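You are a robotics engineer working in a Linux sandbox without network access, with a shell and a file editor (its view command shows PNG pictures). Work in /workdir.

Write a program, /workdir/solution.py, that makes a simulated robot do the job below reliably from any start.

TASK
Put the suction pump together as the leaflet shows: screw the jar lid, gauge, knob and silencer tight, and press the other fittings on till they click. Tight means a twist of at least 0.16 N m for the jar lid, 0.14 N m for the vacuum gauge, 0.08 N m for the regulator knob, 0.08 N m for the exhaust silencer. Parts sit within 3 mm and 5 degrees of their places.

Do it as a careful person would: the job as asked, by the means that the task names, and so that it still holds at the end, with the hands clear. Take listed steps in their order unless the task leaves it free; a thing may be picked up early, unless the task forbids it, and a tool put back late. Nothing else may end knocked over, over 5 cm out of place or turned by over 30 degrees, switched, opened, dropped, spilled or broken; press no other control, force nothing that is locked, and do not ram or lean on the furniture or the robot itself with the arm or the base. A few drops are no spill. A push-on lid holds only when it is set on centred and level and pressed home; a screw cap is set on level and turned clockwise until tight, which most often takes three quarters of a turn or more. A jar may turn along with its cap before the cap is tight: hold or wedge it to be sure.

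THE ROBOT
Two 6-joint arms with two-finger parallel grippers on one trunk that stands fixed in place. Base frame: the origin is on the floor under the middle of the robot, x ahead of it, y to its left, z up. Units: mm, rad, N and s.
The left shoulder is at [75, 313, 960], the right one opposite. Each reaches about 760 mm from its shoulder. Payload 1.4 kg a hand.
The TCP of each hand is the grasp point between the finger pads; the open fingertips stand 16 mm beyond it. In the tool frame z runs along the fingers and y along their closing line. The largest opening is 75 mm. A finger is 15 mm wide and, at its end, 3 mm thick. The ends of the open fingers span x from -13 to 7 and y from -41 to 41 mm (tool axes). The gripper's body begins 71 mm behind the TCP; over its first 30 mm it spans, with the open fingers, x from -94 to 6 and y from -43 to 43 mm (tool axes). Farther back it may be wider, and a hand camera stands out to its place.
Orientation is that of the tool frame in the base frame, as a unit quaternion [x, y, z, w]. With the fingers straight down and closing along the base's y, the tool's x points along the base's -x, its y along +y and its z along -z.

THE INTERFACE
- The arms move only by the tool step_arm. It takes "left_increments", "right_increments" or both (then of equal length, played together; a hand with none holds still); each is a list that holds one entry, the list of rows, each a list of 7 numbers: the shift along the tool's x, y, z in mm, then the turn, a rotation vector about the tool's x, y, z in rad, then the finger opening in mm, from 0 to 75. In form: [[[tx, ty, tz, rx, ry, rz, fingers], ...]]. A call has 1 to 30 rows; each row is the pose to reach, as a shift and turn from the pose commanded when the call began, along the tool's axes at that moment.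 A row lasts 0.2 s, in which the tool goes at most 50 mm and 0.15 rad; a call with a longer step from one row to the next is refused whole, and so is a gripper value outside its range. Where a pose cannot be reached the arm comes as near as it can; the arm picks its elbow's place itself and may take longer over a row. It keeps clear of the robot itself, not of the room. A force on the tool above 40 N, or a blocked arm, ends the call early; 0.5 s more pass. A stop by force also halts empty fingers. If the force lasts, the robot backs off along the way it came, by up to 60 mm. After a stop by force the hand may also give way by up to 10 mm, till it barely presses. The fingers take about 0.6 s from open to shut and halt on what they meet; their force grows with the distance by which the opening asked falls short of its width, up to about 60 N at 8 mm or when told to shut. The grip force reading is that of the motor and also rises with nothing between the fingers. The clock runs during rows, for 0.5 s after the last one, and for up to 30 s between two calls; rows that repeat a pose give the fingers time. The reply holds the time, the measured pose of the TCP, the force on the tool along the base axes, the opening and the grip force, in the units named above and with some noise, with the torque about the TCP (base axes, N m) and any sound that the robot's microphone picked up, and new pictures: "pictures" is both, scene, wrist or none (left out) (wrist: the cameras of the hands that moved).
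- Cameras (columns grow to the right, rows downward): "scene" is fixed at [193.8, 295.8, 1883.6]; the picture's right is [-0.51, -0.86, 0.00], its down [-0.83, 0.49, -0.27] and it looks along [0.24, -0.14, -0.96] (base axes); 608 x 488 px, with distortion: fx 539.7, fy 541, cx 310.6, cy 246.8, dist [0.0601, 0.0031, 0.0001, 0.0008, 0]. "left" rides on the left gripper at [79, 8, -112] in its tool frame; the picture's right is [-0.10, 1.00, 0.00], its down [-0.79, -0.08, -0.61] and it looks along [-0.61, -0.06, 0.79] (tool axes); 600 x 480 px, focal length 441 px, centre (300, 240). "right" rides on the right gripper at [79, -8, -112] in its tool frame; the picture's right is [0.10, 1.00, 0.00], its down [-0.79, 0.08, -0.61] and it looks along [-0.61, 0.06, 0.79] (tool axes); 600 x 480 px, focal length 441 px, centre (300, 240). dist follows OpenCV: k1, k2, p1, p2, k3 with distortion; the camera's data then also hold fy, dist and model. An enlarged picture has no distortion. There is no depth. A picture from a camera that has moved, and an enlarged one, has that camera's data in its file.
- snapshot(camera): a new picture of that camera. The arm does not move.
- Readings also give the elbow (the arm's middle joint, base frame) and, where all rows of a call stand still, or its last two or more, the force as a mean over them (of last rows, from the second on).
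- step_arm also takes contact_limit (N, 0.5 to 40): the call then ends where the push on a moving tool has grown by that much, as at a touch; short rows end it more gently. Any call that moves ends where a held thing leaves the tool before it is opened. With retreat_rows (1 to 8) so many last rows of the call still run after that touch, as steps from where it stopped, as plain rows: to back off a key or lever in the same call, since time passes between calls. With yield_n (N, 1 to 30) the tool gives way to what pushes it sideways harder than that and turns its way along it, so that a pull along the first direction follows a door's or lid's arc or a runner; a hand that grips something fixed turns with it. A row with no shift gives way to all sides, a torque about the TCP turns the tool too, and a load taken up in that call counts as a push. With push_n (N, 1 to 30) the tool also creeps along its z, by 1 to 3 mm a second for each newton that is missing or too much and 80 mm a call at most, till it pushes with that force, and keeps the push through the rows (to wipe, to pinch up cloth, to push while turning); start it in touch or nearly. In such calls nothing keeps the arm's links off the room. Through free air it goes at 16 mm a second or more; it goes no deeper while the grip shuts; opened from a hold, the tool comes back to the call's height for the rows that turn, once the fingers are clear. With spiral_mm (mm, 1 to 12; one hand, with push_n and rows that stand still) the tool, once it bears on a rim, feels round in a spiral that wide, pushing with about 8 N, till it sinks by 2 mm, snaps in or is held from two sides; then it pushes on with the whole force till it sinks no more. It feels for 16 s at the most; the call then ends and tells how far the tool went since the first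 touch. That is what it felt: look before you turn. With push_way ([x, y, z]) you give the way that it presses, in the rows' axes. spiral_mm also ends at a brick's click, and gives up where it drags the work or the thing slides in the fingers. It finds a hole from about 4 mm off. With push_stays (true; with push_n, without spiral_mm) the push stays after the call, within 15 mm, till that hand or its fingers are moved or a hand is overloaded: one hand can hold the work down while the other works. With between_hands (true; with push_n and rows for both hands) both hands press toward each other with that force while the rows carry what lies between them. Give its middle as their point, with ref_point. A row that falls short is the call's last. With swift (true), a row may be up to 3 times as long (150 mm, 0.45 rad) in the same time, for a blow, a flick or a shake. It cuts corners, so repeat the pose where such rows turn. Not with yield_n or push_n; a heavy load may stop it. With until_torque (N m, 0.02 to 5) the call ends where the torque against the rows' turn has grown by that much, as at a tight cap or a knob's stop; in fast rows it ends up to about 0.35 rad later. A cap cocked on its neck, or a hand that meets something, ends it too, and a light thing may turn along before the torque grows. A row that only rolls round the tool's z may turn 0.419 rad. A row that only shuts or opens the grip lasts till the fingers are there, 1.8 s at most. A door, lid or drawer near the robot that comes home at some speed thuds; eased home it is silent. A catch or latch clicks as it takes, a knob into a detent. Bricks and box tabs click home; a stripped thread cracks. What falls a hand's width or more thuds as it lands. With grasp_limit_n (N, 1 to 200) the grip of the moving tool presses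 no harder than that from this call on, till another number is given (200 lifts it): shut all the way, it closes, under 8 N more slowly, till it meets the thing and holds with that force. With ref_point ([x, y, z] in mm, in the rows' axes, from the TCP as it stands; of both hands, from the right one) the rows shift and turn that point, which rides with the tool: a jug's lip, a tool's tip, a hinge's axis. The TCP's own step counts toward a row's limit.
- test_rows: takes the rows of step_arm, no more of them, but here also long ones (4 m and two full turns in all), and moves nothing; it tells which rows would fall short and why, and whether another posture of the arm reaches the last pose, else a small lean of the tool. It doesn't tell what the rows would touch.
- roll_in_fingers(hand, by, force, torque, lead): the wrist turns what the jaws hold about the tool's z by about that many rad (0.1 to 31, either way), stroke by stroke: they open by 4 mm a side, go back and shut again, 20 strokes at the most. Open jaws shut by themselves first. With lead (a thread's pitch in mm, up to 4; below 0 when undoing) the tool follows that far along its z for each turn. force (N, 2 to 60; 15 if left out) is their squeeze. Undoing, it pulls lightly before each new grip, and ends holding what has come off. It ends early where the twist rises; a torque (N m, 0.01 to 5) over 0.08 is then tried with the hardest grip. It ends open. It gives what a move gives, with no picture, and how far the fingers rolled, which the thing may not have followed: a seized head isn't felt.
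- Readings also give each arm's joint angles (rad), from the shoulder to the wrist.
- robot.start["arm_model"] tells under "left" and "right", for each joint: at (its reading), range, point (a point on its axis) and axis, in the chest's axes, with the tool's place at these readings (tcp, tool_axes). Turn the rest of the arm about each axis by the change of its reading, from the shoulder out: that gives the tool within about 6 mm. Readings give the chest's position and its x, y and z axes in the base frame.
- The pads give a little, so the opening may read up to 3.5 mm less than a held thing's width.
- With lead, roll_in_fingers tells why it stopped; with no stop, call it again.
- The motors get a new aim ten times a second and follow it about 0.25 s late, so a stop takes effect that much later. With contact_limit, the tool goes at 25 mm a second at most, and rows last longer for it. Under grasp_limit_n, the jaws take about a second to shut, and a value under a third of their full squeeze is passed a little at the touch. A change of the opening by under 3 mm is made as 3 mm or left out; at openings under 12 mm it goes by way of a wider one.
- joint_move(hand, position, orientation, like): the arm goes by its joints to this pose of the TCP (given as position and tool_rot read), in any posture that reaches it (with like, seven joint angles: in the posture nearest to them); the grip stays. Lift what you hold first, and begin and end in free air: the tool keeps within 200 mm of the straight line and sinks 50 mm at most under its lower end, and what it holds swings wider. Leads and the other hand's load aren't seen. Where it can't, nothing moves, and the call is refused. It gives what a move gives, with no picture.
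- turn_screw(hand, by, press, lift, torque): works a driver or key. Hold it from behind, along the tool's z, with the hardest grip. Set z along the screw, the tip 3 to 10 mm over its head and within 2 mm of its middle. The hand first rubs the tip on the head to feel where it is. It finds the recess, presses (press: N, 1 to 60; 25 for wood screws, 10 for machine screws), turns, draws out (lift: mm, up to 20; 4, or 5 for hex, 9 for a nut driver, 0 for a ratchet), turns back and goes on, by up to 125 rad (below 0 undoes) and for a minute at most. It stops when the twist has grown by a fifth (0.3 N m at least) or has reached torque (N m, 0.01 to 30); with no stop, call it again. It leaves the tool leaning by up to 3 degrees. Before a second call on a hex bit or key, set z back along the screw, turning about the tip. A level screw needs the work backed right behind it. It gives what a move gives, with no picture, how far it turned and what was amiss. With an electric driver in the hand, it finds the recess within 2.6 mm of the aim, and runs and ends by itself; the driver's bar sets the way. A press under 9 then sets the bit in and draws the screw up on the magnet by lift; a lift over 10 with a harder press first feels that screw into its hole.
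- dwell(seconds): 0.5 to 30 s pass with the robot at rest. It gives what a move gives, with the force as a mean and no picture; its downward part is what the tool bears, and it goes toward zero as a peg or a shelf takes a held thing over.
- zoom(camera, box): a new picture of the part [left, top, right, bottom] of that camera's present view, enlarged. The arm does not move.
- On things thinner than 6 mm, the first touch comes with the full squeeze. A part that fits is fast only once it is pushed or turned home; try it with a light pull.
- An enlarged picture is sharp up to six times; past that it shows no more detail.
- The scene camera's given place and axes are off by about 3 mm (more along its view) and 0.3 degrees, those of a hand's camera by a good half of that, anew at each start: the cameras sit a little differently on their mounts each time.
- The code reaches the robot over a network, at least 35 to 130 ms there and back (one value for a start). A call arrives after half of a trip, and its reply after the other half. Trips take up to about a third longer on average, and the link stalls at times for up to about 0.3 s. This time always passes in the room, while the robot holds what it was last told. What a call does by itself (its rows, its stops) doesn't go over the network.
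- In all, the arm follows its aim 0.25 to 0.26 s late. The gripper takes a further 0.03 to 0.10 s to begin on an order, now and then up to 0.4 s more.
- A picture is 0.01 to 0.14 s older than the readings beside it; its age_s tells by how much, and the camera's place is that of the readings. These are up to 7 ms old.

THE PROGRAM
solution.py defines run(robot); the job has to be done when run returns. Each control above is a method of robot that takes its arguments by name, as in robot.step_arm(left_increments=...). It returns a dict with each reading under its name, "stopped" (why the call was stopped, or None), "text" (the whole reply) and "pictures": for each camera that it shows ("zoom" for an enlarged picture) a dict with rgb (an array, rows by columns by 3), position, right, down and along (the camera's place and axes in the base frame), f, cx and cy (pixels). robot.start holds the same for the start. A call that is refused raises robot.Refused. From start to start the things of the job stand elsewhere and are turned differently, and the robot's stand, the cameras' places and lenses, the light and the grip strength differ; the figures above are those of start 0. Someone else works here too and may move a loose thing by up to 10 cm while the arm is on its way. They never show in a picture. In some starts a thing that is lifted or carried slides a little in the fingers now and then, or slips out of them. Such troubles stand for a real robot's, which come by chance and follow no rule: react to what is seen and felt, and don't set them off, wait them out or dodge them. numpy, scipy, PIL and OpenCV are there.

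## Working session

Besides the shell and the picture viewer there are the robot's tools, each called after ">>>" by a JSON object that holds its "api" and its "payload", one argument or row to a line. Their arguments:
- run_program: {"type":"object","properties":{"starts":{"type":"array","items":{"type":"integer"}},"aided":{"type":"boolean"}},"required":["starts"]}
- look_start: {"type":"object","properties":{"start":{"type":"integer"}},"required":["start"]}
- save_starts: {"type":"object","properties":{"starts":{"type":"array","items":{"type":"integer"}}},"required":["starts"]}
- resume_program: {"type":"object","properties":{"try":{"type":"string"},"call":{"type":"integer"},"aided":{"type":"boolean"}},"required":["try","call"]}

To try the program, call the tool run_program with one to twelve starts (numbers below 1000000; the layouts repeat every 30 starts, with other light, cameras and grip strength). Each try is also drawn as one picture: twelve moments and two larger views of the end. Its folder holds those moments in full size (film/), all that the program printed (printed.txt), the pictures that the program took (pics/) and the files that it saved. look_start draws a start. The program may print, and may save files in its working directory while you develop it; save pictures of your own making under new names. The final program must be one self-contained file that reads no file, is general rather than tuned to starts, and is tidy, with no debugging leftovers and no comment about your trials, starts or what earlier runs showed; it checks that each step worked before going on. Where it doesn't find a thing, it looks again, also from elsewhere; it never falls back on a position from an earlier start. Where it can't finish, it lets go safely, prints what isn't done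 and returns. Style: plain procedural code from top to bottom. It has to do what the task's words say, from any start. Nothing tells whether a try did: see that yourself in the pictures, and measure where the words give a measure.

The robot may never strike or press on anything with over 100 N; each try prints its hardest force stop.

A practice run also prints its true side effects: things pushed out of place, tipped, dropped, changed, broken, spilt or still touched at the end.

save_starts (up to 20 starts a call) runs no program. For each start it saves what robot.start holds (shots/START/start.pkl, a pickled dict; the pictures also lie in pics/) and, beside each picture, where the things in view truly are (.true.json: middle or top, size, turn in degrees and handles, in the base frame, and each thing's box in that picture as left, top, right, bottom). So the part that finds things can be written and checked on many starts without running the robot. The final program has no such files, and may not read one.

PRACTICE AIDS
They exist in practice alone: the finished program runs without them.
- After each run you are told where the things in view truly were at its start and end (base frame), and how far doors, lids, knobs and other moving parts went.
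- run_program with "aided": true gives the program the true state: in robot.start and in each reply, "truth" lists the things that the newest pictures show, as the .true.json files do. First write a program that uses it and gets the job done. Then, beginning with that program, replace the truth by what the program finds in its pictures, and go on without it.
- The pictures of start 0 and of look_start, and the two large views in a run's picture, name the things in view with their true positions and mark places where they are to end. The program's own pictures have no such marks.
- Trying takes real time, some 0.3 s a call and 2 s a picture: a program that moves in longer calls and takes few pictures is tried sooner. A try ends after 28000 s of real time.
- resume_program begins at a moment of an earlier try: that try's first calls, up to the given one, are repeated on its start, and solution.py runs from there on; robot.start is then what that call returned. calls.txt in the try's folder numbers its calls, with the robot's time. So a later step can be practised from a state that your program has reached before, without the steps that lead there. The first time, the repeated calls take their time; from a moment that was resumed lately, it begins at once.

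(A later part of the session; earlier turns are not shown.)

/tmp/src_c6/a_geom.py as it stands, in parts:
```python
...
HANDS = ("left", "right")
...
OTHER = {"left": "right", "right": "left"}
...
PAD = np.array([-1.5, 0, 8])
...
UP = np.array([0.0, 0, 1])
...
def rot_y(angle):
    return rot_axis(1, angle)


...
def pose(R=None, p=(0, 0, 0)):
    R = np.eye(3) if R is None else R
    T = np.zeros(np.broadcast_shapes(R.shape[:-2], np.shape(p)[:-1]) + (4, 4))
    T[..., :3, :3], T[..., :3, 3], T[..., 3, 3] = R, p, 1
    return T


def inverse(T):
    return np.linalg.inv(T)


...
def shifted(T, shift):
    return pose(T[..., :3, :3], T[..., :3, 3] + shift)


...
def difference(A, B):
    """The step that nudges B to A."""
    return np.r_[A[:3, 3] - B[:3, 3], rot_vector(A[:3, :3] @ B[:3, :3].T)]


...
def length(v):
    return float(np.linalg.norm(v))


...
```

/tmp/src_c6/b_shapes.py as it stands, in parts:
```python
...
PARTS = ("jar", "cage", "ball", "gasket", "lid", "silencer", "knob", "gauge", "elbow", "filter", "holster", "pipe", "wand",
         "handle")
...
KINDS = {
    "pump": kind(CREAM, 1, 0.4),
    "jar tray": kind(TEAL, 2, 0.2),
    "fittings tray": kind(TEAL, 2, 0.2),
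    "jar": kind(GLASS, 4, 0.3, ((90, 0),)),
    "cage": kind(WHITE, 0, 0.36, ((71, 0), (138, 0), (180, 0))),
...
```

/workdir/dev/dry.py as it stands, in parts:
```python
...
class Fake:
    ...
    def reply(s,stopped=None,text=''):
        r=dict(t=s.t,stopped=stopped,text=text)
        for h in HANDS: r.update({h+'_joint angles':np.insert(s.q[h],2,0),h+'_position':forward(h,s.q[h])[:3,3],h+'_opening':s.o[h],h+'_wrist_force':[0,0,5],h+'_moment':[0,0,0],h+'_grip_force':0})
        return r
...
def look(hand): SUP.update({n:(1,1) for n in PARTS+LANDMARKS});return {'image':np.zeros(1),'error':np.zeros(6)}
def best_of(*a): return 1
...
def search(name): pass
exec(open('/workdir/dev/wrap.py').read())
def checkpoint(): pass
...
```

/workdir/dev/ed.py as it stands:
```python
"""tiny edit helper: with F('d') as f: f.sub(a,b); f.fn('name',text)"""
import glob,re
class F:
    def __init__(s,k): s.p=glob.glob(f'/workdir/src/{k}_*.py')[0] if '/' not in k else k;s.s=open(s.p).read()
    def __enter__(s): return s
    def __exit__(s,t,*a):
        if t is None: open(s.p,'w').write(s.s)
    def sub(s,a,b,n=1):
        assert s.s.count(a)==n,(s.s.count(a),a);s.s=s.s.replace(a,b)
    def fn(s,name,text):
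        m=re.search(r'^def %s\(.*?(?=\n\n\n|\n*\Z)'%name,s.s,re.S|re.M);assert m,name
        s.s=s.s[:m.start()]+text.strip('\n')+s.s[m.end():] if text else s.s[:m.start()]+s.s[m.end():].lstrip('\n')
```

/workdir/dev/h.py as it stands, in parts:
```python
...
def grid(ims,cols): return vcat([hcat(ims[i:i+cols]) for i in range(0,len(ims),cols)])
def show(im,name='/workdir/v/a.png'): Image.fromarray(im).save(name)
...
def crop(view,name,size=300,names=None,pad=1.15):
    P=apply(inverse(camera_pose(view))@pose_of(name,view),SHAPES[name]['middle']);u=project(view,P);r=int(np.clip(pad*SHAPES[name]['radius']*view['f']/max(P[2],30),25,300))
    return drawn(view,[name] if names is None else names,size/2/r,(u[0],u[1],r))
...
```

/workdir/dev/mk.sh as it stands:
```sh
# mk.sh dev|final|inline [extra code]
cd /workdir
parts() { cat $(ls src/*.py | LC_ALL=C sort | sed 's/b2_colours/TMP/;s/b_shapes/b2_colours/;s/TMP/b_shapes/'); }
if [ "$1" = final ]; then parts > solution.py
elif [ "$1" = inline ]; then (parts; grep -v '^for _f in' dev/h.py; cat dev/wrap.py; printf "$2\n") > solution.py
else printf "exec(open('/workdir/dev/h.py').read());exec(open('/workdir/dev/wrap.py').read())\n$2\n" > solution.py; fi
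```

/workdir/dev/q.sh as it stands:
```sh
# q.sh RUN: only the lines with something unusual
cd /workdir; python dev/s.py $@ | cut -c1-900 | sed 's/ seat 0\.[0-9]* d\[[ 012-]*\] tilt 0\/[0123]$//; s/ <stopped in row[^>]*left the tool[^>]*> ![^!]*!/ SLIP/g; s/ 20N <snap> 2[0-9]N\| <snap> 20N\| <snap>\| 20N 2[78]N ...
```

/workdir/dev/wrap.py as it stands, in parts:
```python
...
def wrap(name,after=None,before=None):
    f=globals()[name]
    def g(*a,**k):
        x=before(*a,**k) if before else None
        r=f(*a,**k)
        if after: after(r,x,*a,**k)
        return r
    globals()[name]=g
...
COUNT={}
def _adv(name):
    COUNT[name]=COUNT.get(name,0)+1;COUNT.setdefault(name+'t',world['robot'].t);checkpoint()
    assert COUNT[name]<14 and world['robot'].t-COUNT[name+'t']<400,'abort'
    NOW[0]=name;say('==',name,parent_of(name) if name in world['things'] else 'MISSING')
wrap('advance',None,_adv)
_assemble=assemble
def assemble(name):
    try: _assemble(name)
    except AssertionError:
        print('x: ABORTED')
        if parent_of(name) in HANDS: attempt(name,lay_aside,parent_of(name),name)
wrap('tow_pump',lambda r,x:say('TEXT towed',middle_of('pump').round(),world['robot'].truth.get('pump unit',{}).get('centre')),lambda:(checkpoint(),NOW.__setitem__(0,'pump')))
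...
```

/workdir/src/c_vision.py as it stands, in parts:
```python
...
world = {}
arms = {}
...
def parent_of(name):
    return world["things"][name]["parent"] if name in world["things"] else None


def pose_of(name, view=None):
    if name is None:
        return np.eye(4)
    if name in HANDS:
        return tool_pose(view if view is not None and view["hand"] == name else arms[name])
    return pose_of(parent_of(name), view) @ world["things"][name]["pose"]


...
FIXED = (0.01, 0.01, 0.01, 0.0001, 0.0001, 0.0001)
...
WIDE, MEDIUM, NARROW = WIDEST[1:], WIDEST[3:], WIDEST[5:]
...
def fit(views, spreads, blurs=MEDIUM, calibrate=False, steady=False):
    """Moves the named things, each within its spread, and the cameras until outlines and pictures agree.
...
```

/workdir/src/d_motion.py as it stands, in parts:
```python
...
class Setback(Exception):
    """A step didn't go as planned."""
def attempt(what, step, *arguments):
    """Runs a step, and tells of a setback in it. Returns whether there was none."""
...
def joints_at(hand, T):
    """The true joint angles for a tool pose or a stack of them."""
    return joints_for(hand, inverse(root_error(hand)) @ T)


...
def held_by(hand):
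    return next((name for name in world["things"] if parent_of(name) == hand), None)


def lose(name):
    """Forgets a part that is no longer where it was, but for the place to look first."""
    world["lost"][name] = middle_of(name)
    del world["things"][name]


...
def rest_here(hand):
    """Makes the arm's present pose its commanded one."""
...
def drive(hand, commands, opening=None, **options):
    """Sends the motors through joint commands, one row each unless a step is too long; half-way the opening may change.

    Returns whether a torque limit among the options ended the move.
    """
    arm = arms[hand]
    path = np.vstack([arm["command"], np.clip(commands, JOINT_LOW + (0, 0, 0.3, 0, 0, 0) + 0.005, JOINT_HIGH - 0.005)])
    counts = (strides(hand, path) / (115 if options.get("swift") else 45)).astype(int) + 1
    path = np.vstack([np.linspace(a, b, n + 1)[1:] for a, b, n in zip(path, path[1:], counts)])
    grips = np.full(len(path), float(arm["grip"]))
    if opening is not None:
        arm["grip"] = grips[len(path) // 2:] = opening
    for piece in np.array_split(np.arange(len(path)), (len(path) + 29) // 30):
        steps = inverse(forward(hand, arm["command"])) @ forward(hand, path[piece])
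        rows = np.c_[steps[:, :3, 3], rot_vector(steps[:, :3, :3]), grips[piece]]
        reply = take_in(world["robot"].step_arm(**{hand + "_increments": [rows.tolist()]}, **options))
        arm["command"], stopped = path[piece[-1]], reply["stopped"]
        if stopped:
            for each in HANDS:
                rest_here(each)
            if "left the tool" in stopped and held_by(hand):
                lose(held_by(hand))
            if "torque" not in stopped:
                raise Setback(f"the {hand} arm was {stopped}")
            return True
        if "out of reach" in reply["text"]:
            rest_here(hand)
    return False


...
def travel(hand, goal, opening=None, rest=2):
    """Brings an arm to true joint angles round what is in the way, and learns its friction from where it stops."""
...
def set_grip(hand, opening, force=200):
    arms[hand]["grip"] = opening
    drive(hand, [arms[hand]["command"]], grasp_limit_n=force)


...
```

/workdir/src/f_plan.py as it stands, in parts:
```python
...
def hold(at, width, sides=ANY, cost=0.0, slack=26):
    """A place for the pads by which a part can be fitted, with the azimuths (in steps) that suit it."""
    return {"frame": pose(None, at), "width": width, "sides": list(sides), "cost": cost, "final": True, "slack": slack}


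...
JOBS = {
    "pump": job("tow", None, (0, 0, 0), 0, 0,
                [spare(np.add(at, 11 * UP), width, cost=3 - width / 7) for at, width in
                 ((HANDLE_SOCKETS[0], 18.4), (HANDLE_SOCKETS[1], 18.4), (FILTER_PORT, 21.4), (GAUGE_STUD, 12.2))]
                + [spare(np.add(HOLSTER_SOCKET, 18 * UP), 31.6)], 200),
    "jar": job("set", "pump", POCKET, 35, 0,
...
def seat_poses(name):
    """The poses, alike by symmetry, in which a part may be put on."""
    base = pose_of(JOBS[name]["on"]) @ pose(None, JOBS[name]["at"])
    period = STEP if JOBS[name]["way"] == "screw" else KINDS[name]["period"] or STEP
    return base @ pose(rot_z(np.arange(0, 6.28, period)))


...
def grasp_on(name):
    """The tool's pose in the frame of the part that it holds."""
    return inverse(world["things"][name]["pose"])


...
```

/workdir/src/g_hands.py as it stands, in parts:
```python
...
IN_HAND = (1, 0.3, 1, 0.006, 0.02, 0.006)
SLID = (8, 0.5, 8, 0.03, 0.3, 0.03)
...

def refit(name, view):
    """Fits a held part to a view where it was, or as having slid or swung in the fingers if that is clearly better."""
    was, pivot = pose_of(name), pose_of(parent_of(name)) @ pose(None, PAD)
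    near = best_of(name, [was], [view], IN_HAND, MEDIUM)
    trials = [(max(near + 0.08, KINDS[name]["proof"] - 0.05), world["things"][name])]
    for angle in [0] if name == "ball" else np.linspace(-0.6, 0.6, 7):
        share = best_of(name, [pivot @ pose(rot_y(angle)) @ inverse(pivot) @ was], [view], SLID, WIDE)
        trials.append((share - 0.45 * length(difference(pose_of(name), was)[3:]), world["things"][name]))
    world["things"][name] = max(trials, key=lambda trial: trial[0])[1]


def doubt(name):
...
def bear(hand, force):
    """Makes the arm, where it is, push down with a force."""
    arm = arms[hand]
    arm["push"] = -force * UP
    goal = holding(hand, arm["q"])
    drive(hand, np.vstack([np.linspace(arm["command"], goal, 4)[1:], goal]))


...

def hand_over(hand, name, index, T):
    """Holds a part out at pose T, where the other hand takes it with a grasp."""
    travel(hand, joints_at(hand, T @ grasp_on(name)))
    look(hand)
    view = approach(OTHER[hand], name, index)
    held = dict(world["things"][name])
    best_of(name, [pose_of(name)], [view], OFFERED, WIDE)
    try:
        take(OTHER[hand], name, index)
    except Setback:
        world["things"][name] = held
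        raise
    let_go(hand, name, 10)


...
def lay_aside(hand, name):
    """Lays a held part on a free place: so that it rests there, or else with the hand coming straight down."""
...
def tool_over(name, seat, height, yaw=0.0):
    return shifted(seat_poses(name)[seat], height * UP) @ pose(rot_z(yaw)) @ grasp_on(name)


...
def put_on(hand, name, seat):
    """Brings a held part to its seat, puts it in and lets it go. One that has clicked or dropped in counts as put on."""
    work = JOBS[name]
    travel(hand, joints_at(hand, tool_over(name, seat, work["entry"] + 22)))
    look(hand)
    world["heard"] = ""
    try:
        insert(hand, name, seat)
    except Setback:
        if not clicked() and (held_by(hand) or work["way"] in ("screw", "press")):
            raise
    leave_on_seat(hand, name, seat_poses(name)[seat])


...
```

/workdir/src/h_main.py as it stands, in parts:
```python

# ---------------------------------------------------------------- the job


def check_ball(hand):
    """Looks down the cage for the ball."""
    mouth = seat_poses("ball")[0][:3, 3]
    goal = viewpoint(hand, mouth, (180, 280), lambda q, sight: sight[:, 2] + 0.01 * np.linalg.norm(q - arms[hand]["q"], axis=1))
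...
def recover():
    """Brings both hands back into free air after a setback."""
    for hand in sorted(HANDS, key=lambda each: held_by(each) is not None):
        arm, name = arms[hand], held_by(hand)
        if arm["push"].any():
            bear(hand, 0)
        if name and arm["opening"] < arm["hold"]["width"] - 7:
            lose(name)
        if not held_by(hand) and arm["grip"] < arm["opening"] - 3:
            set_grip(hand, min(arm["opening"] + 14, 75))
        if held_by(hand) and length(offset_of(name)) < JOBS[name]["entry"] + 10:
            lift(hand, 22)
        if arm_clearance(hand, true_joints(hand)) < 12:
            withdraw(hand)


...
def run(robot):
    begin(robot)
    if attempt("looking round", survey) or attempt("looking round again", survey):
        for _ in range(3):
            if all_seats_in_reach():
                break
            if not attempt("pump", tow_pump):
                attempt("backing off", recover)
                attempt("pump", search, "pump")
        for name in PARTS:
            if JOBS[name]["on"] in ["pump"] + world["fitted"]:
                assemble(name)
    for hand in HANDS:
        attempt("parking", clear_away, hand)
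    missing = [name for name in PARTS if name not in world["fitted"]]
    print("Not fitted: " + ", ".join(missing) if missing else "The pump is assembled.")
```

```bash
cd /workdir && cat > /tmp/e1.py <<'E'
exec(open('/workdir/dev/ed.py').read())
with F('d') as f:
    f.sub('''        if "out of reach" in reply["text"]:
            rest_here(hand)
    return False
''','''        if held_by(hand) and arm["opening"] < arm["hold"]["width"] / 2 - 1:
            lose(held_by(hand))
            raise Setback("it has slipped out of the fingers")
        if "out of reach" in reply["text"]:
            rest_here(hand)
            break
    return False
''')
with F('g') as f:
    f.fn('refit','''
def refit(name, view):
    """Fits a held part to a view where it was, or as having slid or swung in the fingers if that is clearly better."""
    was, pivot = pose_of(name), pose_of(parent_of(name)) @ pose(None, PAD)
    near = best_of(name, [was], [view], IN_HAND, MEDIUM)
    trials = [(max(near + 0.08, KINDS[name]["proof"] - 0.05), world["things"][name])]
    for angle in [0] if name == "ball" else np.linspace(-0.6, 0.6, 7):
        share = best_of(name, [pivot @ pose(rot_y(angle)) @ inverse(pivot) @ was], [view], SLID, WIDE)
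        trials.append((share - 0.45 * length(difference(pose_of(name), was)[3:]), world["things"][name]))
    world["things"][name] = max(trials, key=lambda trial: trial[0])[1]
''')
    f.sub('''def hand_over(hand, name, index, T):
    """Holds a part out at pose T, where the other hand takes it with a grasp."""
    travel(hand, joints_at(hand, T @ grasp_on(name)))
    look(hand)
''','''def bring(hand, name, T):
    """Carries a part to pose T and looks at it there; what doesn't show in the fingers as it should is laid aside."""
    travel(hand, joints_at(hand, T @ grasp_on(name)))
    share, count = fit([look(hand)], {name: FIXED}, (1,), steady=True)[name]
    if count > 20 and share < 0.06:
        lay_aside(hand, name)
        lose(name)
        raise Setback("it doesn't show in the fingers")


def hand_over(hand, name, index, T):
    """Holds a part out at pose T, where the other hand takes it with a grasp."""
    bring(hand, name, T)
''')
    f.sub('''    travel(hand, joints_at(hand, tool_over(name, seat, work["entry"] + 22)))
    look(hand)
''','''    bring(hand, name, shifted(seat_poses(name)[seat], (work["entry"] + 22) * UP))
''')
with F('h') as f:
    f.sub('''        arm, name = arms[hand], held_by(hand)
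        if arm["push"].any():
            bear(hand, 0)
        if name and arm["opening"] < arm["hold"]["width"] - 7:
            lose(name)
        if not held_by(hand) and arm["grip"] < arm["opening"] - 3:
            set_grip(hand, min(arm["opening"] + 14, 75))
        if held_by(hand) and length''','''        arm, name = arms[hand], held_by(hand)
        if arm["push"].any():
            bear(hand, 0)
        if not name and arm["grip"] < arm["opening"] - 3:
            set_grip(hand, min(arm["opening"] + 14, 75))
        if name and length''')
    f.fn('assemble','''
def empty_hands():
    """Lays aside what the hands still hold."""
    for hand in HANDS * 3:
        if held_by(hand):
            attempt("making room", clear_away, OTHER[hand])
            if not attempt("laying aside", lay_aside, hand, held_by(hand)):
                attempt("backing off", recover)


def assemble(name):
    searches, world["doubted"] = 0, {}
    for _ in range(24):
        searches = 0 if name in world["things"] else searches + 1
        if name in world["fitted"] or searches > 2:
            return
        if not attempt(name, advance, name):
            attempt("backing off", recover)
            if name == "elbow":
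                attempt("lid", inspect, "lid")
    empty_hands()
''')
    f.sub('''        for name in PARTS:
            if JOBS[name]["on"] in ["pump"] + world["fitted"]:
                assemble(name)
''','''        for name in PARTS * 2:
            if all(other in ["pump"] + world["fitted"] for other in (JOBS[name]["on"], *AFTER.get(name, ()))):
                assemble(name)
''')
    f.sub('''# ---------------------------------------------------------------- the job

''','''# ---------------------------------------------------------------- the job

# What has to be in place before a part, besides the thing that it sits on.
AFTER = {"lid": ("ball", "gasket"), "pipe": ("lid", "filter")}

''')
with F('/workdir/dev/wrap.py') as f:
    f.sub("COUNT[name]<14 and world['robot'].t-COUNT[name+'t']<400","COUNT[name]<20 and world['robot'].t-COUNT[name+'t']<600")
    f.sub("        if parent_of(name) in HANDS: attempt(name,lay_aside,parent_of(name),name)","        empty_hands()")
E
python /tmp/e1.py && cat dev/dry.py dev/dryall.sh
```

```text
"""dry.py ST..: planning-level run with an ideal robot and no vision"""
exec(open('/workdir/dev/h.py').read())
class Fake:
    class Refused(Exception): pass
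    def __init__(s): s.q={h:PARKED.copy() for h in HANDS};s.o=dict.fromkeys(HANDS,75);s.t=0;s.turned=0;s.start=s.reply()
    def reply(s,stopped=None,text=''):
        r=dict(t=s.t,stopped=stopped,text=text)
        for h in HANDS: r.update({h+'_joint angles':np.insert(s.q[h],2,0),h+'_position':forward(h,s.q[h])[:3,3],h+'_opening':s.o[h],h+'_wrist_force':[0,0,5],h+'_moment':[0,0,0],h+'_grip_force':0})
        return r
    def joint_move(s,**k): return s.reply()
    def step_arm(s,**k):
        h='left' if 'left_increments' in k else 'right';rows=np.array(k[h+'_increments'][0]);s.t+=0.2*len(rows)+0.7
        T=forward(h,s.q[h])@pose(Rotation.from_rotvec(np.vstack([np.zeros(3),rows[:,3:6]])).as_matrix(),np.vstack([np.zeros(3),rows[:,:3]]));m=3 if k.get('swift') else 1
        assert len(rows)<=30 and np.linalg.norm(np.diff(T[:,:3,3],axis=0),axis=1).max()<=50*m and np.linalg.norm(rot_vector(T[1:,:3,:3]@np.swapaxes(T[:-1,:3,:3],1,2)),axis=1).max()<=0.15*m,'refused'
        assert 0<=rows[:,6].min() and rows[:,6].max()<=75
        s.q[h]=joints_for(h,T[-1]);assert not np.isnan(s.q[h]).any()
        if rows[-1,6]>0: s.o[h]=rows[-1,6]
        elif 'grasp_limit_n' in k and WIDTH[0]: s.o[h]=WIDTH[0]-1
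        if 'until_torque' in k:
            s.turned+=1
            if s.turned>2: return s.reply('torque')
        return s.reply()
WIDTH=[0]
def holding(hand,q,lead=0): return q
def look(hand): SUP.update({n:(1,1) for n in PARTS+LANDMARKS});return {'image':np.zeros(1),'error':np.zeros(6)}
def best_of(*a): return 1
def check_seat(*a): return True
def press_home(hand,name): return True
_cb=check_ball
def check_ball(hand):
    try: _cb(hand)
    except KeyError: return True
_st=start_thread
def start_thread(*a): world['robot'].r.turned=0;_st(*a);return True
def search(name): pass
exec(open('/workdir/dev/wrap.py').read())
def checkpoint(): pass
def state(): return None
wrap('take',lambda *a:WIDTH.__setitem__(0,0),lambda h,n,i:WIDTH.__setitem__(0,JOBS[n]['holds'][i[0]]['width']))
wrap('tighten',lambda *a:WIDTH.__setitem__(0,0),lambda n:WIDTH.__setitem__(0,JOBS[n]['holds'][0]['width']))
def setup(things):
    robot=Proxy(Fake());begin(robot);world['things'].update(copy.deepcopy(things));world['unseen top']=680;world['wall']=pose_of('jar tray')[1,3]+290;COUNT.clear()
def things_of(st):
    f=sorted(glob.glob(f'/workdir/data/things{st}.pkl'))
    return pickle.load(open(f[0],'rb')) if f else pickle.load(open(f'/workdir/dev/sv{st}.pkl','rb'))[0]['things']
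if __name__=='__main__':
    for st in sys.argv[1:]:
        os.makedirs(f'/workdir/runs/dry{st}_',exist_ok=True);sys.stdout=open(f'/workdir/runs/dry{st}_/o.txt','w');t0=time.time()
        try:
            setup(things_of(st))
            for n in PARTS: assemble(n)
        except AssertionError as e: print('x:',e)
        except Exception: print('\n'.join(l for l in traceback.format_exc().splitlines() if l.strip(' ~^') and '<string>' not in l)[-500:])
        say('end; real %.0f'%(time.time()-t0),[n for n in PARTS if n not in world['fitted']]);sys.stdout.flush()
export OMP_NUM_THREADS=1 OPENBLAS_NUM_THREADS=1; cd /workdir; python dev/dry.py 0 1 2 3 4 & python dev/dry.py 7 8 9 11 13; wait; python dev/s.py dry | grep '##\|!\|end\|File\|Error' | cut -c1-200 | sed -z 's/_\n/ /g'
```

```bash
cd /workdir && sed -i 's/^def best_of(\*a): return 1/def best_of(*a): return 1\ndef fit(v,s,*a,**k): return {n:(1,1) for n in s}/' dev/dry.py && export OMP_NUM_THREADS=1 OPENBLAS_NUM_THREADS=1 && (python dev/dry.py 0 & python dev/dry.py 7; wait) && tail -n 2 runs/dry0_/o.txt runs/dry7_/o.txt && bash dev/mk.sh inline && python -c "import ast;ast.parse(open('/workdir/solution.py').read())"
```

```text
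==> runs/dry0_/o.txt <==
 573 #250 == handle pump
 573 #250 end; real 32 []

==> runs/dry7_/o.txt <==
 557 #239 == handle pump
 557 #239 end; real 26 []
```

>>> {"api": "run_program", "payload": {
  "starts": [40,42,43,44,45,46,47,48,49],
  "aided": true
}}

```text
start 40: the program ran to its end; ended at 1803 s after 855 calls; force stops 0; side effects: none; picture: runs/039_start40/film.png
truly, at the start (base frame, mm): pump unit middle [507.0, 21.0, 799.0], turned -164.0 degrees; collection jar middle [521.0, 344.0, 794.0], turned -158.0 degrees; float cage middle [637.0, 393.0, 764.0], turned -87.0 degrees; float ball middle [435.0, 231.0, 753.0], turned -91.0 degrees; jar gasket middle [437.0, 316.0, 756.0], turned -91.0 degrees; wand holster middle [700.0, 325.0, 783.0], turned 39.0 degrees; suction wand middle [553.0, -335.0, 813.0], turned -90.0 degrees; jar lid middle [433.0, 396.0, 764.0], turned -91.0 degrees; patient elbow middle [339.0, 258.0, 757.0], turned -91.0 degrees; bacteria filter middle [411.0, -368.0, 767.0], turned 149.0 degrees; link pipe middle [378.0, -251.0, 752.0], turned 48.0 degrees; vacuum gauge middle [490.0, -305.0, 759.0], turned -96.0 degrees; regulator knob middle [510.0, -230.0, 758.0], turned 105.0 degrees; exhaust silencer middle [391.0, -159.0, 756.0], turned 62.0 degrees; carrying handle middle [553.0, -205.0, 777.0], turned -90.0 degrees; jar tray middle [442.0, 316.0, 752.0], turned -91.0 degrees
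truly, at the end (base frame, mm): pump unit middle [466.0, -11.0, 799.0], turned -172.0 degrees; collection jar middle [553.0, 2.0, 810.0], turned -172.0 degrees; float cage middle [553.0, 2.0, 848.0], turned -134.0 degrees; suction wand middle [553.0, -335.0, 813.0], turned -90.0 degrees; jar lid middle [553.0, 2.0, 870.0], turned 23.0 degrees; patient elbow middle [564.0, -22.0, 889.0], turned 23.0 degrees; link pipe middle [512.0, -5.0, 900.0], turned -172.0 degrees; vacuum gauge middle [359.0, 15.0, 858.0], turned -117.0 degrees; exhaust silencer middle [363.0, -51.0, 863.0], turned 140.0 degrees; carrying handle middle [430.0, -77.0, 877.0], turned -172.0 degrees; jar tray middle [441.0, 316.0, 752.0], turned -91.0 degrees; fittings tray middle [453.0, -250.0, 762.0], turned -90.0 degrees

start 42: the program ran to its end; ended at 1326 s after 605 calls; force stops 0; side effects: none; picture: runs/039_start42/film.png
truly, at the start (base frame, mm): pump unit middle [529.0, 104.0, 799.0], turned 84.0 degrees; collection jar middle [524.0, 505.0, 794.0], turned -88.0 degrees; float cage middle [641.0, 304.0, 764.0], turned 43.0 degrees; float ball middle [434.0, 337.0, 753.0], turned -88.0 degrees; jar gasket middle [432.0, 422.0, 756.0], turned -88.0 degrees; wand holster middle [548.0, 419.0, 786.0], turned -51.0 degrees; suction wand middle [553.0, -285.0, 813.0], turned -90.0 degrees; jar lid middle [424.0, 502.0, 764.0], turned -88.0 degrees; patient elbow middle [337.0, 360.0, 757.0], turned -88.0 degrees; bacteria filter middle [505.0, -131.0, 767.0], turned -87.0 degrees; link pipe middle [582.0, -256.0, 766.0], turned 179.0 degrees; vacuum gauge middle [484.0, -212.0, 759.0], turned -57.0 degrees; regulator knob middle [414.0, -263.0, 758.0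], turned 171.0 degrees; exhaust silencer middle [574.0, -299.0, 757.0], turned 148.0 degrees; carrying handle middle [318.0, -312.0, 775.0], turned 11.0 degrees; jar tray middle [437.0, 422.0, 752.0], turned -88.0 degrees
truly, at the end (base frame, mm): pump unit middle [529.0, 104.0, 799.0], turned 84.0 degrees; collection jar middle [520.0, 17.0, 810.0], turned -96.0 degrees; wand holster middle [464.0, -2.0, 802.0], turned -57.0 degrees; suction wand middle [465.0, -1.0, 833.0], turned -51.0 degrees; jar lid middle [520.0, 17.0, 870.0], turned 17.0 degrees; patient elbow middle [528.0, -8.0, 889.0], turned 19.0 degrees; bacteria filter middle [528.0, 99.0, 867.0], turned -2.0 degrees; link pipe middle [524.0, 59.0, 900.0], turned 84.0 degrees; vacuum gauge middle [580.0, 202.0, 858.0], turned -18.0 degrees; regulator knob middle [582.0, 137.0, 857.0], turned -146.0 degrees; exhaust silencer middle [515.0, 214.0, 863.0], turned -117.0 degrees; carrying handle middle [473.0, 155.0, 877.0], turned -96.0 degrees; jar tray middle [435.0, 421.0, 752.0], turned -88.0 degrees

start 43: the program ran to its end; ended at 1219 s after 557 calls; force stops 0; side effects: none; picture: runs/039_start43/film.png
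truly, at the start (base frame, mm): pump unit middle [415.0, 39.0, 799.0], turned 152.0 degrees; collection jar middle [451.0, 351.0, 794.0], turned -160.0 degrees; float cage middle [464.0, 436.0, 768.0], turned -77.0 degrees; float ball middle [355.0, 256.0, 753.0], turned -93.0 degrees; jar gasket middle [359.0, 341.0, 756.0], turned -93.0 degrees; wand holster middle [557.0, 339.0, 783.0], turned 34.0 degrees; suction wand middle [463.0, -347.0, 813.0], turned -87.0 degrees; jar lid middle [358.0, 422.0, 764.0], turned -93.0 degrees; patient elbow middle [260.0, 286.0, 757.0], turned -93.0 degrees; bacteria filter middle [394.0, -186.0, 767.0], turned 164.0 degrees; link pipe middle [340.0, -313.0, 752.0], turned 97.0 degrees; vacuum gauge middle [253.0, -362.0, 759.0], turned -147.0 degrees; regulator knob middle [414.0, -340.0, 758.0], turned 130.0 degrees; exhaust silencer middle [293.0, -220.0, 757.0], turned 135.0 degrees; carrying handle middle [500.0, -192.0, 775.0], turned -124.0 degrees; fittings tray middle [359.0, -267.0, 762.0], turned -87.0 degrees
truly, at the end (base frame, mm): pump unit middle [415.0, 39.0, 799.0], turned 153.0 degrees; collection jar middle [493.0, -1.0, 810.0], turned 153.0 degrees; wand holster middle [489.0, -60.0, 802.0], turned 36.0 degrees; suction wand middle [489.0, -61.0, 833.0], turned -55.0 degrees; jar lid middle [493.0, -1.0, 870.0], turned 34.0 degrees; patient elbow middle [507.0, -23.0, 889.0], turned 36.0 degrees; bacteria filter middle [419.0, 37.0, 867.0], turned -163.0 degrees; link pipe middle [456.0, 17.0, 900.0], turned 152.0 degrees; vacuum gauge middle [344.0, 123.0, 858.0], turned -39.0 degrees; regulator knob middle [404.0, 101.0, 857.0], turned 177.0 degrees; exhaust silencer middle [308.0, 67.0, 863.0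], turned -147.0 degrees; carrying handle middle [347.0, 6.0, 877.0], turned 152.0 degrees; jar tray middle [364.0, 341.0, 752.0], turned -93.0 degrees; fittings tray middle [359.0, -269.0, 762.0], turned -87.0 degrees

start 44: the program ran to its end; ended at 1292 s after 584 calls; force stops 0; side effects: none; picture: runs/039_start44/film.png
truly, at the start (base frame, mm): pump unit middle [443.0, 102.0, 799.0], turned -101.0 degrees; collection jar middle [504.0, 487.0, 794.0], turned -87.0 degrees; float cage middle [547.0, 316.0, 768.0], turned -16.0 degrees; float ball middle [417.0, 318.0, 753.0], turned -87.0 degrees; jar gasket middle [413.0, 403.0, 756.0], turned -87.0 degrees; wand holster middle [549.0, 430.0, 786.0], turned -90.0 degrees; suction wand middle [542.0, -305.0, 813.0], turned -87.0 degrees; jar lid middle [404.0, 483.0, 764.0], turned -87.0 degrees; patient elbow middle [319.0, 338.0, 757.0], turned -87.0 degrees; bacteria filter middle [407.0, -211.0, 767.0], turned 152.0 degrees; link pipe middle [300.0, -191.0, 766.0], turned 167.0 degrees; vacuum gauge middle [334.0, -306.0, 759.0], turned 104.0 degrees; regulator knob middle [538.0, -264.0, 758.0], turned 82.0 degrees; exhaust silencer middle [405.0, -295.0, 757.0], turned -90.0 degrees; carrying handle middle [556.0, -209.0, 775.0], turned 21.0 degrees; jar tray middle [418.0, 403.0, 752.0], turned -87.0 degrees
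truly, at the end (base frame, mm): pump unit middle [443.0, 102.0, 799.0], turned -101.0 degrees; collection jar middle [459.0, 188.0, 810.0], turned -101.0 degrees; wand holster middle [518.0, 201.0, 802.0], turned -130.0 degrees; suction wand middle [517.0, 202.0, 833.0], turned -69.0 degrees; jar lid middle [459.0, 188.0, 870.0], turned 46.0 degrees; patient elbow middle [478.0, 170.0, 889.0], turned 43.0 degrees; bacteria filter middle [444.0, 107.0, 867.0], turned -114.0 degrees; link pipe middle [451.0, 147.0, 900.0], turned -100.0 degrees; vacuum gauge middle [382.0, 10.0, 858.0], turned 153.0 degrees; regulator knob middle [386.0, 74.0, 857.0], turned 73.0 degrees; exhaust silencer middle [446.0, -9.0, 863.0], turned -6.0 degrees; carrying handle middle [493.0, 46.0, 877.0], turned 79.0 degrees; jar tray middle [417.0, 403.0, 752.0], turned -87.0 degrees

start 45: the program ran to its end; ended at 1199 s after 567 calls; force stops 0; side effects: none; picture: runs/039_start45/film.png
truly, at the start (base frame, mm): pump unit middle [427.0, 141.0, 799.0], turned 159.0 degrees; collection jar middle [420.0, 502.0, 794.0], turned -90.0 degrees; float ball middle [326.0, 336.0, 753.0], turned -90.0 degrees; jar gasket middle [325.0, 421.0, 756.0], turned -90.0 degrees; wand holster middle [427.0, 392.0, 786.0], turned -150.0 degrees; suction wand middle [479.0, -215.0, 813.0], turned -80.0 degrees; jar lid middle [320.0, 501.0, 764.0], turned -90.0 degrees; patient elbow middle [229.0, 360.0, 757.0], turned -90.0 degrees; bacteria filter middle [357.0, -63.0, 768.0], turned -80.0 degrees; link pipe middle [222.0, -116.0, 766.0], turned -10.0 degrees; vacuum gauge middle [349.0, -157.0, 759.0], turned -103.0 degrees; regulator knob middle [498.0, -126.0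, 758.0], turned -131.0 degrees; exhaust silencer middle [312.0, -229.0, 756.0], turned 92.0 degrees; carrying handle middle [446.0, -122.0, 752.0], turned -123.0 degrees; jar tray middle [330.0, 421.0, 752.0], turned -90.0 degrees; fittings tray middle [366.0, -148.0, 762.0], turned -80.0 degrees
truly, at the end (base frame, mm): pump unit middle [426.0, 141.0, 799.0], turned 159.0 degrees; collection jar middle [508.0, 109.0, 810.0], turned -111.0 degrees; wand holster middle [512.0, 50.0, 802.0], turned -6.0 degrees; suction wand middle [512.0, 50.0, 833.0], turned -57.0 degrees; jar lid middle [508.0, 109.0, 870.0], turned 38.0 degrees; patient elbow middle [525.0, 88.0, 889.0], turned 41.0 degrees; bacteria filter middle [431.0, 139.0, 867.0], turned -57.0 degrees; link pipe middle [469.0, 124.0, 900.0], turned 159.0 degrees; vacuum gauge middle [346.0, 217.0, 858.0], turned -67.0 degrees; regulator knob middle [409.0, 201.0, 857.0], turned -123.0 degrees; carrying handle middle [363.0, 101.0, 877.0], turned 159.0 degrees; jar tray middle [330.0, 421.0, 752.0], turned -90.0 degrees

start 46: the program ran to its end; ended at 1323 s after 610 calls; force stops 0; side effects: none; picture: runs/039_start46/film.png
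truly, at the start (base frame, mm): pump unit middle [435.0, 71.0, 799.0], turned 18.0 degrees; collection jar middle [535.0, 432.0, 794.0], turned 123.0 degrees; float cage middle [642.0, 317.0, 764.0], turned -3.0 degrees; float ball middle [422.0, 286.0, 753.0], turned -94.0 degrees; jar gasket middle [428.0, 371.0, 756.0], turned -94.0 degrees; wand holster middle [628.0, 501.0, 783.0], turned 179.0 degrees; suction wand middle [529.0, -296.0, 813.0], turned -95.0 degrees; jar lid middle [428.0, 451.0, 764.0], turned -94.0 degrees; patient elbow middle [328.0, 317.0, 757.0], turned -94.0 degrees; bacteria filter middle [463.0, -147.0, 767.0], turned 153.0 degrees; link pipe middle [421.0, -298.0, 752.0], turned -177.0 degrees; vacuum gauge middle [316.0, -304.0, 759.0], turned -11.0 degrees; regulator knob middle [401.0, -161.0, 758.0], turned 153.0 degrees; exhaust silencer middle [490.0, -215.0, 756.0], turned 163.0 degrees; carrying handle middle [539.0, -167.0, 777.0], turned -95.0 degrees; fittings tray middle [436.0, -203.0, 762.0], turned -95.0 degrees
truly, at the end (base frame, mm): pump unit middle [435.0, 71.0, 799.0], turned 18.0 degrees; collection jar middle [351.0, 44.0, 810.0], turned 18.0 degrees; float cage middle [351.0, 44.0, 848.0], turned -47.0 degrees; wand holster middle [312.0, 88.0, 802.0], turned 107.0 degrees; suction wand middle [312.0, 89.0, 833.0], turned -48.0 degrees; jar lid middle [351.0, 44.0, 870.0], turned 18.0 degrees; patient elbow middle [359.0, 19.0, 889.0], turned 14.0 degrees; bacteria filter middle [430.0, 69.0, 867.0], turned -175.0 degrees; link pipe middle [391.0, 57.0, 900.0], turned 18.0 degrees; carrying handle middle [460.0, 142.0, 877.0], turned -162.0 degrees; jar tray middle [432.0, 371.0, 752.0], turned -94.0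 degrees; fittings tray middle [435.0, -203.0, 762.0], turned -95.0 degrees

start 47: the program ran to its end; ended at 1245 s after 568 calls; force stops 0; side effects: none; picture: runs/039_start47/film.png
truly, at the start (base frame, mm): pump unit middle [437.0, 19.0, 799.0], turned 171.0 degrees; collection jar middle [486.0, 395.0, 794.0], turned -91.0 degrees; float cage middle [614.0, 238.0, 764.0], turned -22.0 degrees; float ball middle [390.0, 231.0, 753.0], turned -91.0 degrees; jar gasket middle [390.0, 316.0, 756.0], turned -91.0 degrees; wand holster middle [530.0, 323.0, 786.0], turned 28.0 degrees; suction wand middle [519.0, -397.0, 813.0], turned -92.0 degrees; jar lid middle [386.0, 396.0, 764.0], turned -91.0 degrees; patient elbow middle [293.0, 257.0, 757.0], turned -91.0 degrees; bacteria filter middle [429.0, -224.0, 768.0], turned -92.0 degrees; link pipe middle [309.0, -241.0, 752.0], turned -98.0 degrees; vacuum gauge middle [370.0, -257.0, 759.0], turned 177.0 degrees; regulator knob middle [364.0, -360.0, 758.0], turned -166.0 degrees; exhaust silencer middle [317.0, -351.0, 756.0], turned 92.0 degrees; carrying handle middle [464.0, -357.0, 752.0], turned 179.0 degrees; fittings tray middle [421.0, -309.0, 762.0], turned -92.0 degrees
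truly, at the end (base frame, mm): pump unit middle [437.0, 19.0, 799.0], turned 171.0 degrees; collection jar middle [523.0, 4.0, 810.0], turned -99.0 degrees; float cage middle [523.0, 4.0, 848.0], turned -53.0 degrees; wand holster middle [539.0, -52.0, 802.0], turned 49.0 degrees; suction wand middle [538.0, -52.0, 833.0], turned 2.0 degrees; jar lid middle [523.0, 4.0, 870.0], turned 21.0 degrees; patient elbow middle [533.0, -20.0, 889.0], turned 20.0 degrees; bacteria filter middle [442.0, 18.0, 867.0], turned -71.0 degrees; link pipe middle [482.0, 11.0, 900.0], turned 170.0 degrees; vacuum gauge middle [343.0, 76.0, 858.0], turned -147.0 degrees; regulator knob middle [407.0, 74.0, 857.0], turned -100.0 degrees; exhaust silencer middle [326.0, 12.0, 863.0], turned -132.0 degrees; carrying handle middle [383.0, -33.0, 877.0], turned -9.0 degrees; jar tray middle [395.0, 316.0, 752.0], turned -91.0 degrees; fittings tray middle [427.0, -304.0, 762.0], turned -91.0 degrees

start 48: the program ran to its end; ended at 1333 s after 614 calls; force stops 0; side effects: none; picture: runs/039_start48/film.png
truly, at the start (base frame, mm): pump unit middle [431.0, 28.0, 799.0], turned 21.0 degrees; collection jar middle [534.0, 407.0, 794.0], turned 179.0 degrees; float cage middle [518.0, 279.0, 768.0], turned 8.0 degrees; float ball middle [448.0, 265.0, 753.0], turned -90.0 degrees; jar gasket middle [448.0, 350.0, 756.0], turned -90.0 degrees; wand holster middle [620.0, 431.0, 783.0], turned -88.0 degrees; suction wand middle [536.0, -331.0, 813.0], turned -89.0 degrees; jar lid middle [443.0, 430.0, 764.0], turned -90.0 degrees; patient elbow middle [352.0, 290.0, 757.0], turned -90.0 degrees; bacteria filter middle [322.0, -163.0, 767.0], turned -57.0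 degrees; link pipe middle [331.0, -370.0, 766.0], turned -61.0 degrees; vacuum gauge middle [411.0, -277.0, 759.0], turned -166.0 degrees; regulator knob middle [422.0, -362.0, 758.0], turned -124.0 degrees; exhaust silencer middle [560.0, -291.0, 756.0], turned 172.0 degrees; carrying handle middle [533.0, -201.0, 777.0], turned -89.0 degrees; fittings tray middle [434.0, -248.0, 762.0], turned -89.0 degrees
truly, at the end (base frame, mm): pump unit middle [431.0, 28.0, 799.0], turned 21.0 degrees; wand holster middle [307.0, 37.0, 802.0], turned -157.0 degrees; suction wand middle [307.0, 38.0, 833.0], turned -37.0 degrees; bacteria filter middle [426.0, 26.0, 867.0], turned -52.0 degrees; link pipe middle [388.0, 11.0, 900.0], turned 21.0 degrees; vacuum gauge middle [541.0, 26.0, 858.0], turned -128.0 degrees; regulator knob middle [484.0, -5.0, 857.0], turned -71.0 degrees; exhaust silencer middle [523.0, 90.0, 863.0], turned 170.0 degrees; carrying handle middle [451.0, 100.0, 877.0], turned -159.0 degrees; jar tray middle [452.0, 349.0, 752.0], turned -90.0 degrees; fittings tray middle [433.0, -248.0, 762.0], turned -89.0 degrees

start 49: the program ran to its end; ended at 1825 s after 831 calls; force stops 0; side effects: none; picture: runs/039_start49/film.png
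truly, at the start (base frame, mm): pump unit middle [445.0, 160.0, 799.0], turned -83.0 degrees; collection jar middle [486.0, 523.0, 794.0], turned 106.0 degrees; float cage middle [602.0, 365.0, 764.0], turned 37.0 degrees; float ball middle [384.0, 365.0, 753.0], turned -90.0 degrees; jar gasket middle [383.0, 450.0, 756.0], turned -90.0 degrees; wand holster middle [589.0, 489.0, 783.0], turned 105.0 degrees; suction wand middle [480.0, -253.0, 813.0], turned -97.0 degrees; jar lid middle [378.0, 530.0, 764.0], turned -90.0 degrees; patient elbow middle [287.0, 390.0, 757.0], turned -90.0 degrees; bacteria filter middle [445.0, -66.0, 767.0], turned -6.0 degrees; link pipe middle [302.0, -132.0, 752.0], turned 123.0 degrees; vacuum gauge middle [283.0, -231.0, 759.0], turned 162.0 degrees; regulator knob middle [382.0, -267.0, 758.0], turned -157.0 degrees; exhaust silencer middle [490.0, -215.0, 756.0], turned 43.0 degrees; carrying handle middle [496.0, -124.0, 777.0], turned -97.0 degrees; fittings tray middle [391.0, -156.0, 762.0], turned -97.0 degrees
truly, at the end (base frame, mm): pump unit middle [444.0, 160.0, 799.0], turned -83.0 degrees; collection jar middle [434.0, 247.0, 810.0], turned 97.0 degrees; wand holster middle [485.0, 277.0, 802.0], turned 6.0 degrees; suction wand middle [485.0, 278.0, 833.0], turned -74.0 degrees; jar lid middle [434.0, 247.0, 870.0], turned 51.0 degrees; patient elbow middle [454.0, 229.0, 889.0], turned 42.0 degrees; bacteria filter middle [444.0, 165.0, 867.0], turned 15.0 degrees; link pipe middle [439.0, 206.0, 900.0], turned -83.0 degrees; vacuum gauge middle [415.0, 54.0, 858.0], turned 136.0 degrees; regulator knob middle [399.0, 116.0, 857.0], turned -98.0 degrees; exhaust silencer middle [481.0, 56.0, 863.0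], turned 118.0 degrees; carrying handle middle [509.0, 122.0, 877.0], turned -83.0 degrees; jar tray middle [387.0, 449.0, 752.0], turned -90.0 degrees
```

```bash
cd /workdir && bash dev/q.sh 039 | cut -c1-700
```

```text
## 039_start40 172 #80 survey [] [] <towed [469.  -5. 802.] [466.0, -12.0, 799.0]>
1158s #517 holster: l3/48(set down) L#525 r0/-33 R#540 !the way is out of the right arm's reach! R#544 r0/-33 !the holster doesn't show where it was! {True 4 d[ 236 -226 -102] tilt 90/90 [409, -24, 855] 90} r2/-70(set down) !the holster doesn't show where it was! {False 4 [409, -24, 855] 90} {False 32 [409, -24, 855] 90} SEARCH#629 {False 28 [409, -24, 855] 90} SEARCH#687 {False 28 [409, -24, 855] 90}
1707s #796 holster: SEARCH#796 {False 28 [409, -24, 855] 90} !ABORTED!
Not fitted: holster, wand
1803 #855 end; real 2815 in calls 2200
## 039_start42 165 #80 survey [] []
1210s #551 wand: r0/30 !it has shifted! r0/30 R#559 in-3
The pump is assembled.
1326 #605 end; real 2533 in calls 1983
## 039_start43 160 #80 survey [] []
281s #143 gasket: l0/20 L#149 in3 20N 28N seat 0.59 NO d[ 1 -2 1] tilt 0/0
449s #230 silencer: r0/63 <the right forearm leant on something, up to 14 N> R#240 in3 st:l/0/180 T721 T728
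794s #362 gauge: r0/20 <right hand out of reach, approached as far as the arm can: r> R#371 in3 st:l/0/180 T722 T724
The pump is assembled.
1219 #557 end; real 2291 in calls 1751
## 039_start44 165 #80 survey [] []
1021s #449 holster: l0/-11 L#458 MISS[ 1.2 -0.8 26.2] MISS[ 1.6 -1.4 28.6] MISS[ 0.2 -5.5 31. ] MISS[ 5.4 -0.9 25.4] in-0
The pump is assembled.
1292 #584 end; real 2423 in calls 1871
## 039_start45 167 #80 survey [] []
288s #144 gasket: l0/10 L#151 in2 20N 28N seat 0.57 NO d[1 2 1] tilt 0/0
1007s #476 pipe: r0/0(set down) R#482 l0/10 L#494 in5 20N 25N 30N
1089s #511 wand: r0/40 R#518 in-1 seat 0.46 d[-1 1 0] tilt 0/4
The pump is assembled.
1199 #567 end; real 2274 in calls 1746
## 039_start46 166 #80 survey [] []
290s #140 gasket: l0/10 L#146 in3 20N 28N seat 0.57 d[ 2 -3 1] tilt 0/0
581s #277 knob: r0/20 !the knob doesn't show where it was! {True 4 d[ 0 -1 0] tilt 0/0 [457, -230, 758] 0} r0/20 R#295 in7 st:l/30/135 T2165 T2169
The pump is assembled.
1323 #610 end; real 2402 in calls 1842
## 039_start47 158 #80 survey [] []
158s #80 jar: l0/30 L#87 in1 seat 0.38 NO d[0 1 0] tilt 0/0
The pump is assembled.
1244 #568 end; real 2383 in calls 1827
## 039_start48 162 #80 survey [] []
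162s #80 jar: l0/10 !the jar doesn't show where it was! {True 4 d[ 0 -2 1] tilt 0/0 [525, 346, 794] 0} l0/10 SLIP SEARCH#100 {True 4 d[-1 -4 2] tilt 0/0 [519, 346, 794] 0} l0/10 L#115 in0
The pump is assembled.
1333 #614 end; real 2410 in calls 1855
## 039_start49 172 #80 survey [] []
172s #80 jar: l0/10 L#86 in4 19N 28N
427s #203 silencer: l3/90(hand over) l3/90(hand over) !it has shifted! l3/90(hand over) l3/90(hand over) !something is in the hand's way! l3/90(hand over) l3/90(hand over) !the silencer doesn't show where it was! {True 4 d[-1 0 1] tilt 90/90 [508, -233, 756] 90} r3/-90(hand over) r3/-90(hand over) R#232 L#241 in4 st:l/20/135 T719 T722
1160s #512 wand: l0/63 L#521 in1 seat 0.77 d[-1 0 0] tilt 0/5
1209s #536 handle: r2/55(hand over) !the handle doesn't show where it was! {False 4 [497, -125, 777] 2} {True 32 d[0 1 2] tilt 1/2 [497, -125, 777] 2} r1/-11(hand over and back) R#611 !the right arm didn't get where it was sent! R#612 <thud stopped in row 18 (right hand): the held thing l> !the right arm was stopped in row 18 (right hand): the held thing left the tool; the commande! SEARCH#615 {False 4 [445, -66, 777] 2} {False 32 [445, -66, 777] 2} SEARCH#684 {False 28 [445, -66, 777] 2} SEARCH#742 {True 28 d[3 0 0] tilt 1/2 [445, -66, 777] 2} r2/55(hand over) R#805 L#814 in8 !ABORTED!
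Not fitted: handle
1825 #831 end; real 2884 in calls 2255
```

```bash
cd /workdir && cat dev/ey.py; python dev/ey.py 039 2>&1 | cut -c1-250
```

```text
"""elbow yaw error budget per run"""
exec(open('/workdir/dev/h.py').read())
for d in sorted(sum([glob.glob(f'/workdir/runs/{a}*/looks.pkl') for a in sys.argv[1:]],[])):
    L=pickle.load(open(d,'rb'));o={}
    for k,(v,b,(w,a),n,tr) in L.items():
        world.clear();world.update(w);arms.update(a)
        e=lambda n:round(float(np.degrees(wrapped(heading(pose_of(n))-heading(pose_of('pump'))-np.radians(tr[LONG[n]]['yaw']-tr['pump unit']['yaw'])))),1)
        if n=='elbow' and parent_of('elbow') in HANDS: o.update(lid=e('lid'),held=e('elbow'),n=k)
        if 'elbow' in w['fitted']: o.update(final=(tr[LONG['elbow']]['yaw']-tr[LONG['lid']]['yaw']+180)%360-180,tilt=tr[LONG['elbow']]['tilt'])
    print(d.split('/')[3],o)
039_start40 {'lid': -1.3, 'held': -0.9, 'n': 480, 'final': 0.0, 'tilt': 1}
039_start42 {'lid': -0.6, 'held': -2.5, 'n': 458, 'final': 2.0, 'tilt': 0}
039_start43 {'lid': 1.1, 'held': 0.2, 'n': 434, 'final': 2.0, 'tilt': 0}
039_start44 {'lid': -0.2, 'held': 2.0, 'n': 415, 'final': -3.0, 'tilt': 1}
039_start45 {'lid': 1.0, 'held': -1.7, 'n': 422, 'final': 3.0, 'tilt': 1}
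039_start46 {'lid': -0.9, 'held': 2.1, 'n': 451, 'final': -4.0, 'tilt': 0}
039_start47 {'lid': -0.0, 'held': 1.1, 'n': 427, 'final': -1.0, 'tilt': 1}
039_start48 {'lid': -1.5, 'held': -1.3, 'n': 481, 'final': 0.0, 'tilt': 0}
039_start49 {'lid': -6.1, 'held': 1.9, 'n': 424, 'final': -9.0, 'tilt': 1}
```

```bash
cd /workdir && awk '/== elbow/{p=1} /== filter/{p=0} p' runs/039_start49/o.txt | cut -c1-160; cat dev/tr.py
```

```text
 963 #415 == elbow None
 963 #415 grasp left 2 0 0 None
 970 #417 look l pump 0.37/39 d[0 3 0] tilt 0/0 e0
 973 #418 trim [-0.2  0.5  0.3] -> [-0.2  0.5  0.3] 0.1deg 0
 975 #419 took 26.4 0.46/88 d[-2  4  1] tilt 0/0
 977 #420 == elbow left
 983 #422 look l pump 0.65/275 held 0.80/74 d[-1  0  1] tilt 1/0 e7
 986 #424 look l pump 0.64/329 held 0.73/71 d[-1  0  0] tilt 0/1 e6
 986 #424 trim [ 0.7 -0.4 -0.5] -> [ 0.7 -0.4 -0.5] 0.3deg 0
 989 #425 lead_in True [0.3 0.7 9. ] F [1. 2. 7.]
 992 #427 bear 7 [0.4 1.3 9.1] 0.6deg F [0. 0. 4.]
 994 #428 bear 14 [0.3 1.5 4.8] 0.6deg F [-0. -0.  9.]
 995 #429 bear 20 [0.5 1.7 2.9] 0.6deg F [-0. -0. 15.]
 997 #430 TEXT heard: snap
 997 #430 bear 25 [ 0.8  1.9 -2. ] 0.8deg F [ 0.  0. 21.]
 998 #431 bear 0 [0.8 1.3 0.4] 0.5deg F [0. 0. 5.]
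1002 #433 == elbow lid
1002 #434 look l pump 0.61/250 d[-1 -1  0] tilt 0/3 e6
   seat elbow 0.63  d[-1 -1  0] tilt 0/3
"""tr.py RUN_startK name a b: true pose of a part per call"""
exec(open('/workdir/dev/h.py').read())
M,log=pickle.load(open(glob.glob(f'/workdir/runs/{sys.argv[1]}*/log.pkl')[0],'rb'));n=sys.argv[2];by={m['n']:m['by'] for m in M}
for k in range(int(sys.argv[3]),int(sys.argv[4])+1):
    name,kw,r=log[k]
    if name!='step_arm': continue
    h='left' if 'left_increments' in kw else 'right';T={t['name']:t for t in r['truth']};t=T.get(LONG[n],{})
    print(k,by.get(k,'')[:5],str((t.get('centre'),t.get('yaw'),t.get('tilt'),t.get('foot_top_z'))).replace('.0','').replace(',',''),np.round(r.get(h+'_mean force',r[h+'_wrist_force'])).astype(int),r[h+'_opening'])
```

```bash
cd /workdir && cat > /tmp/a.py <<'E'
exec(open('/workdir/dev/h.py').read())
ims=[]
for st,k in ((42,458),(44,415),(45,422),(46,451),(49,424),(48,481)):
    L=pickle.load(open(f'/workdir/runs/039_start{st}/looks.pkl','rb'))
    v,b,(w,a),n,tr=L[k];world.clear();world.update(w);arms.update(a);v['image']=v['image'].astype(np.float32)
    ims.append(crop(v,n,420,['elbow','lid'],1.7))
show(grid(ims,3))
E
python /tmp/a.py
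```

```text
(no output)
```

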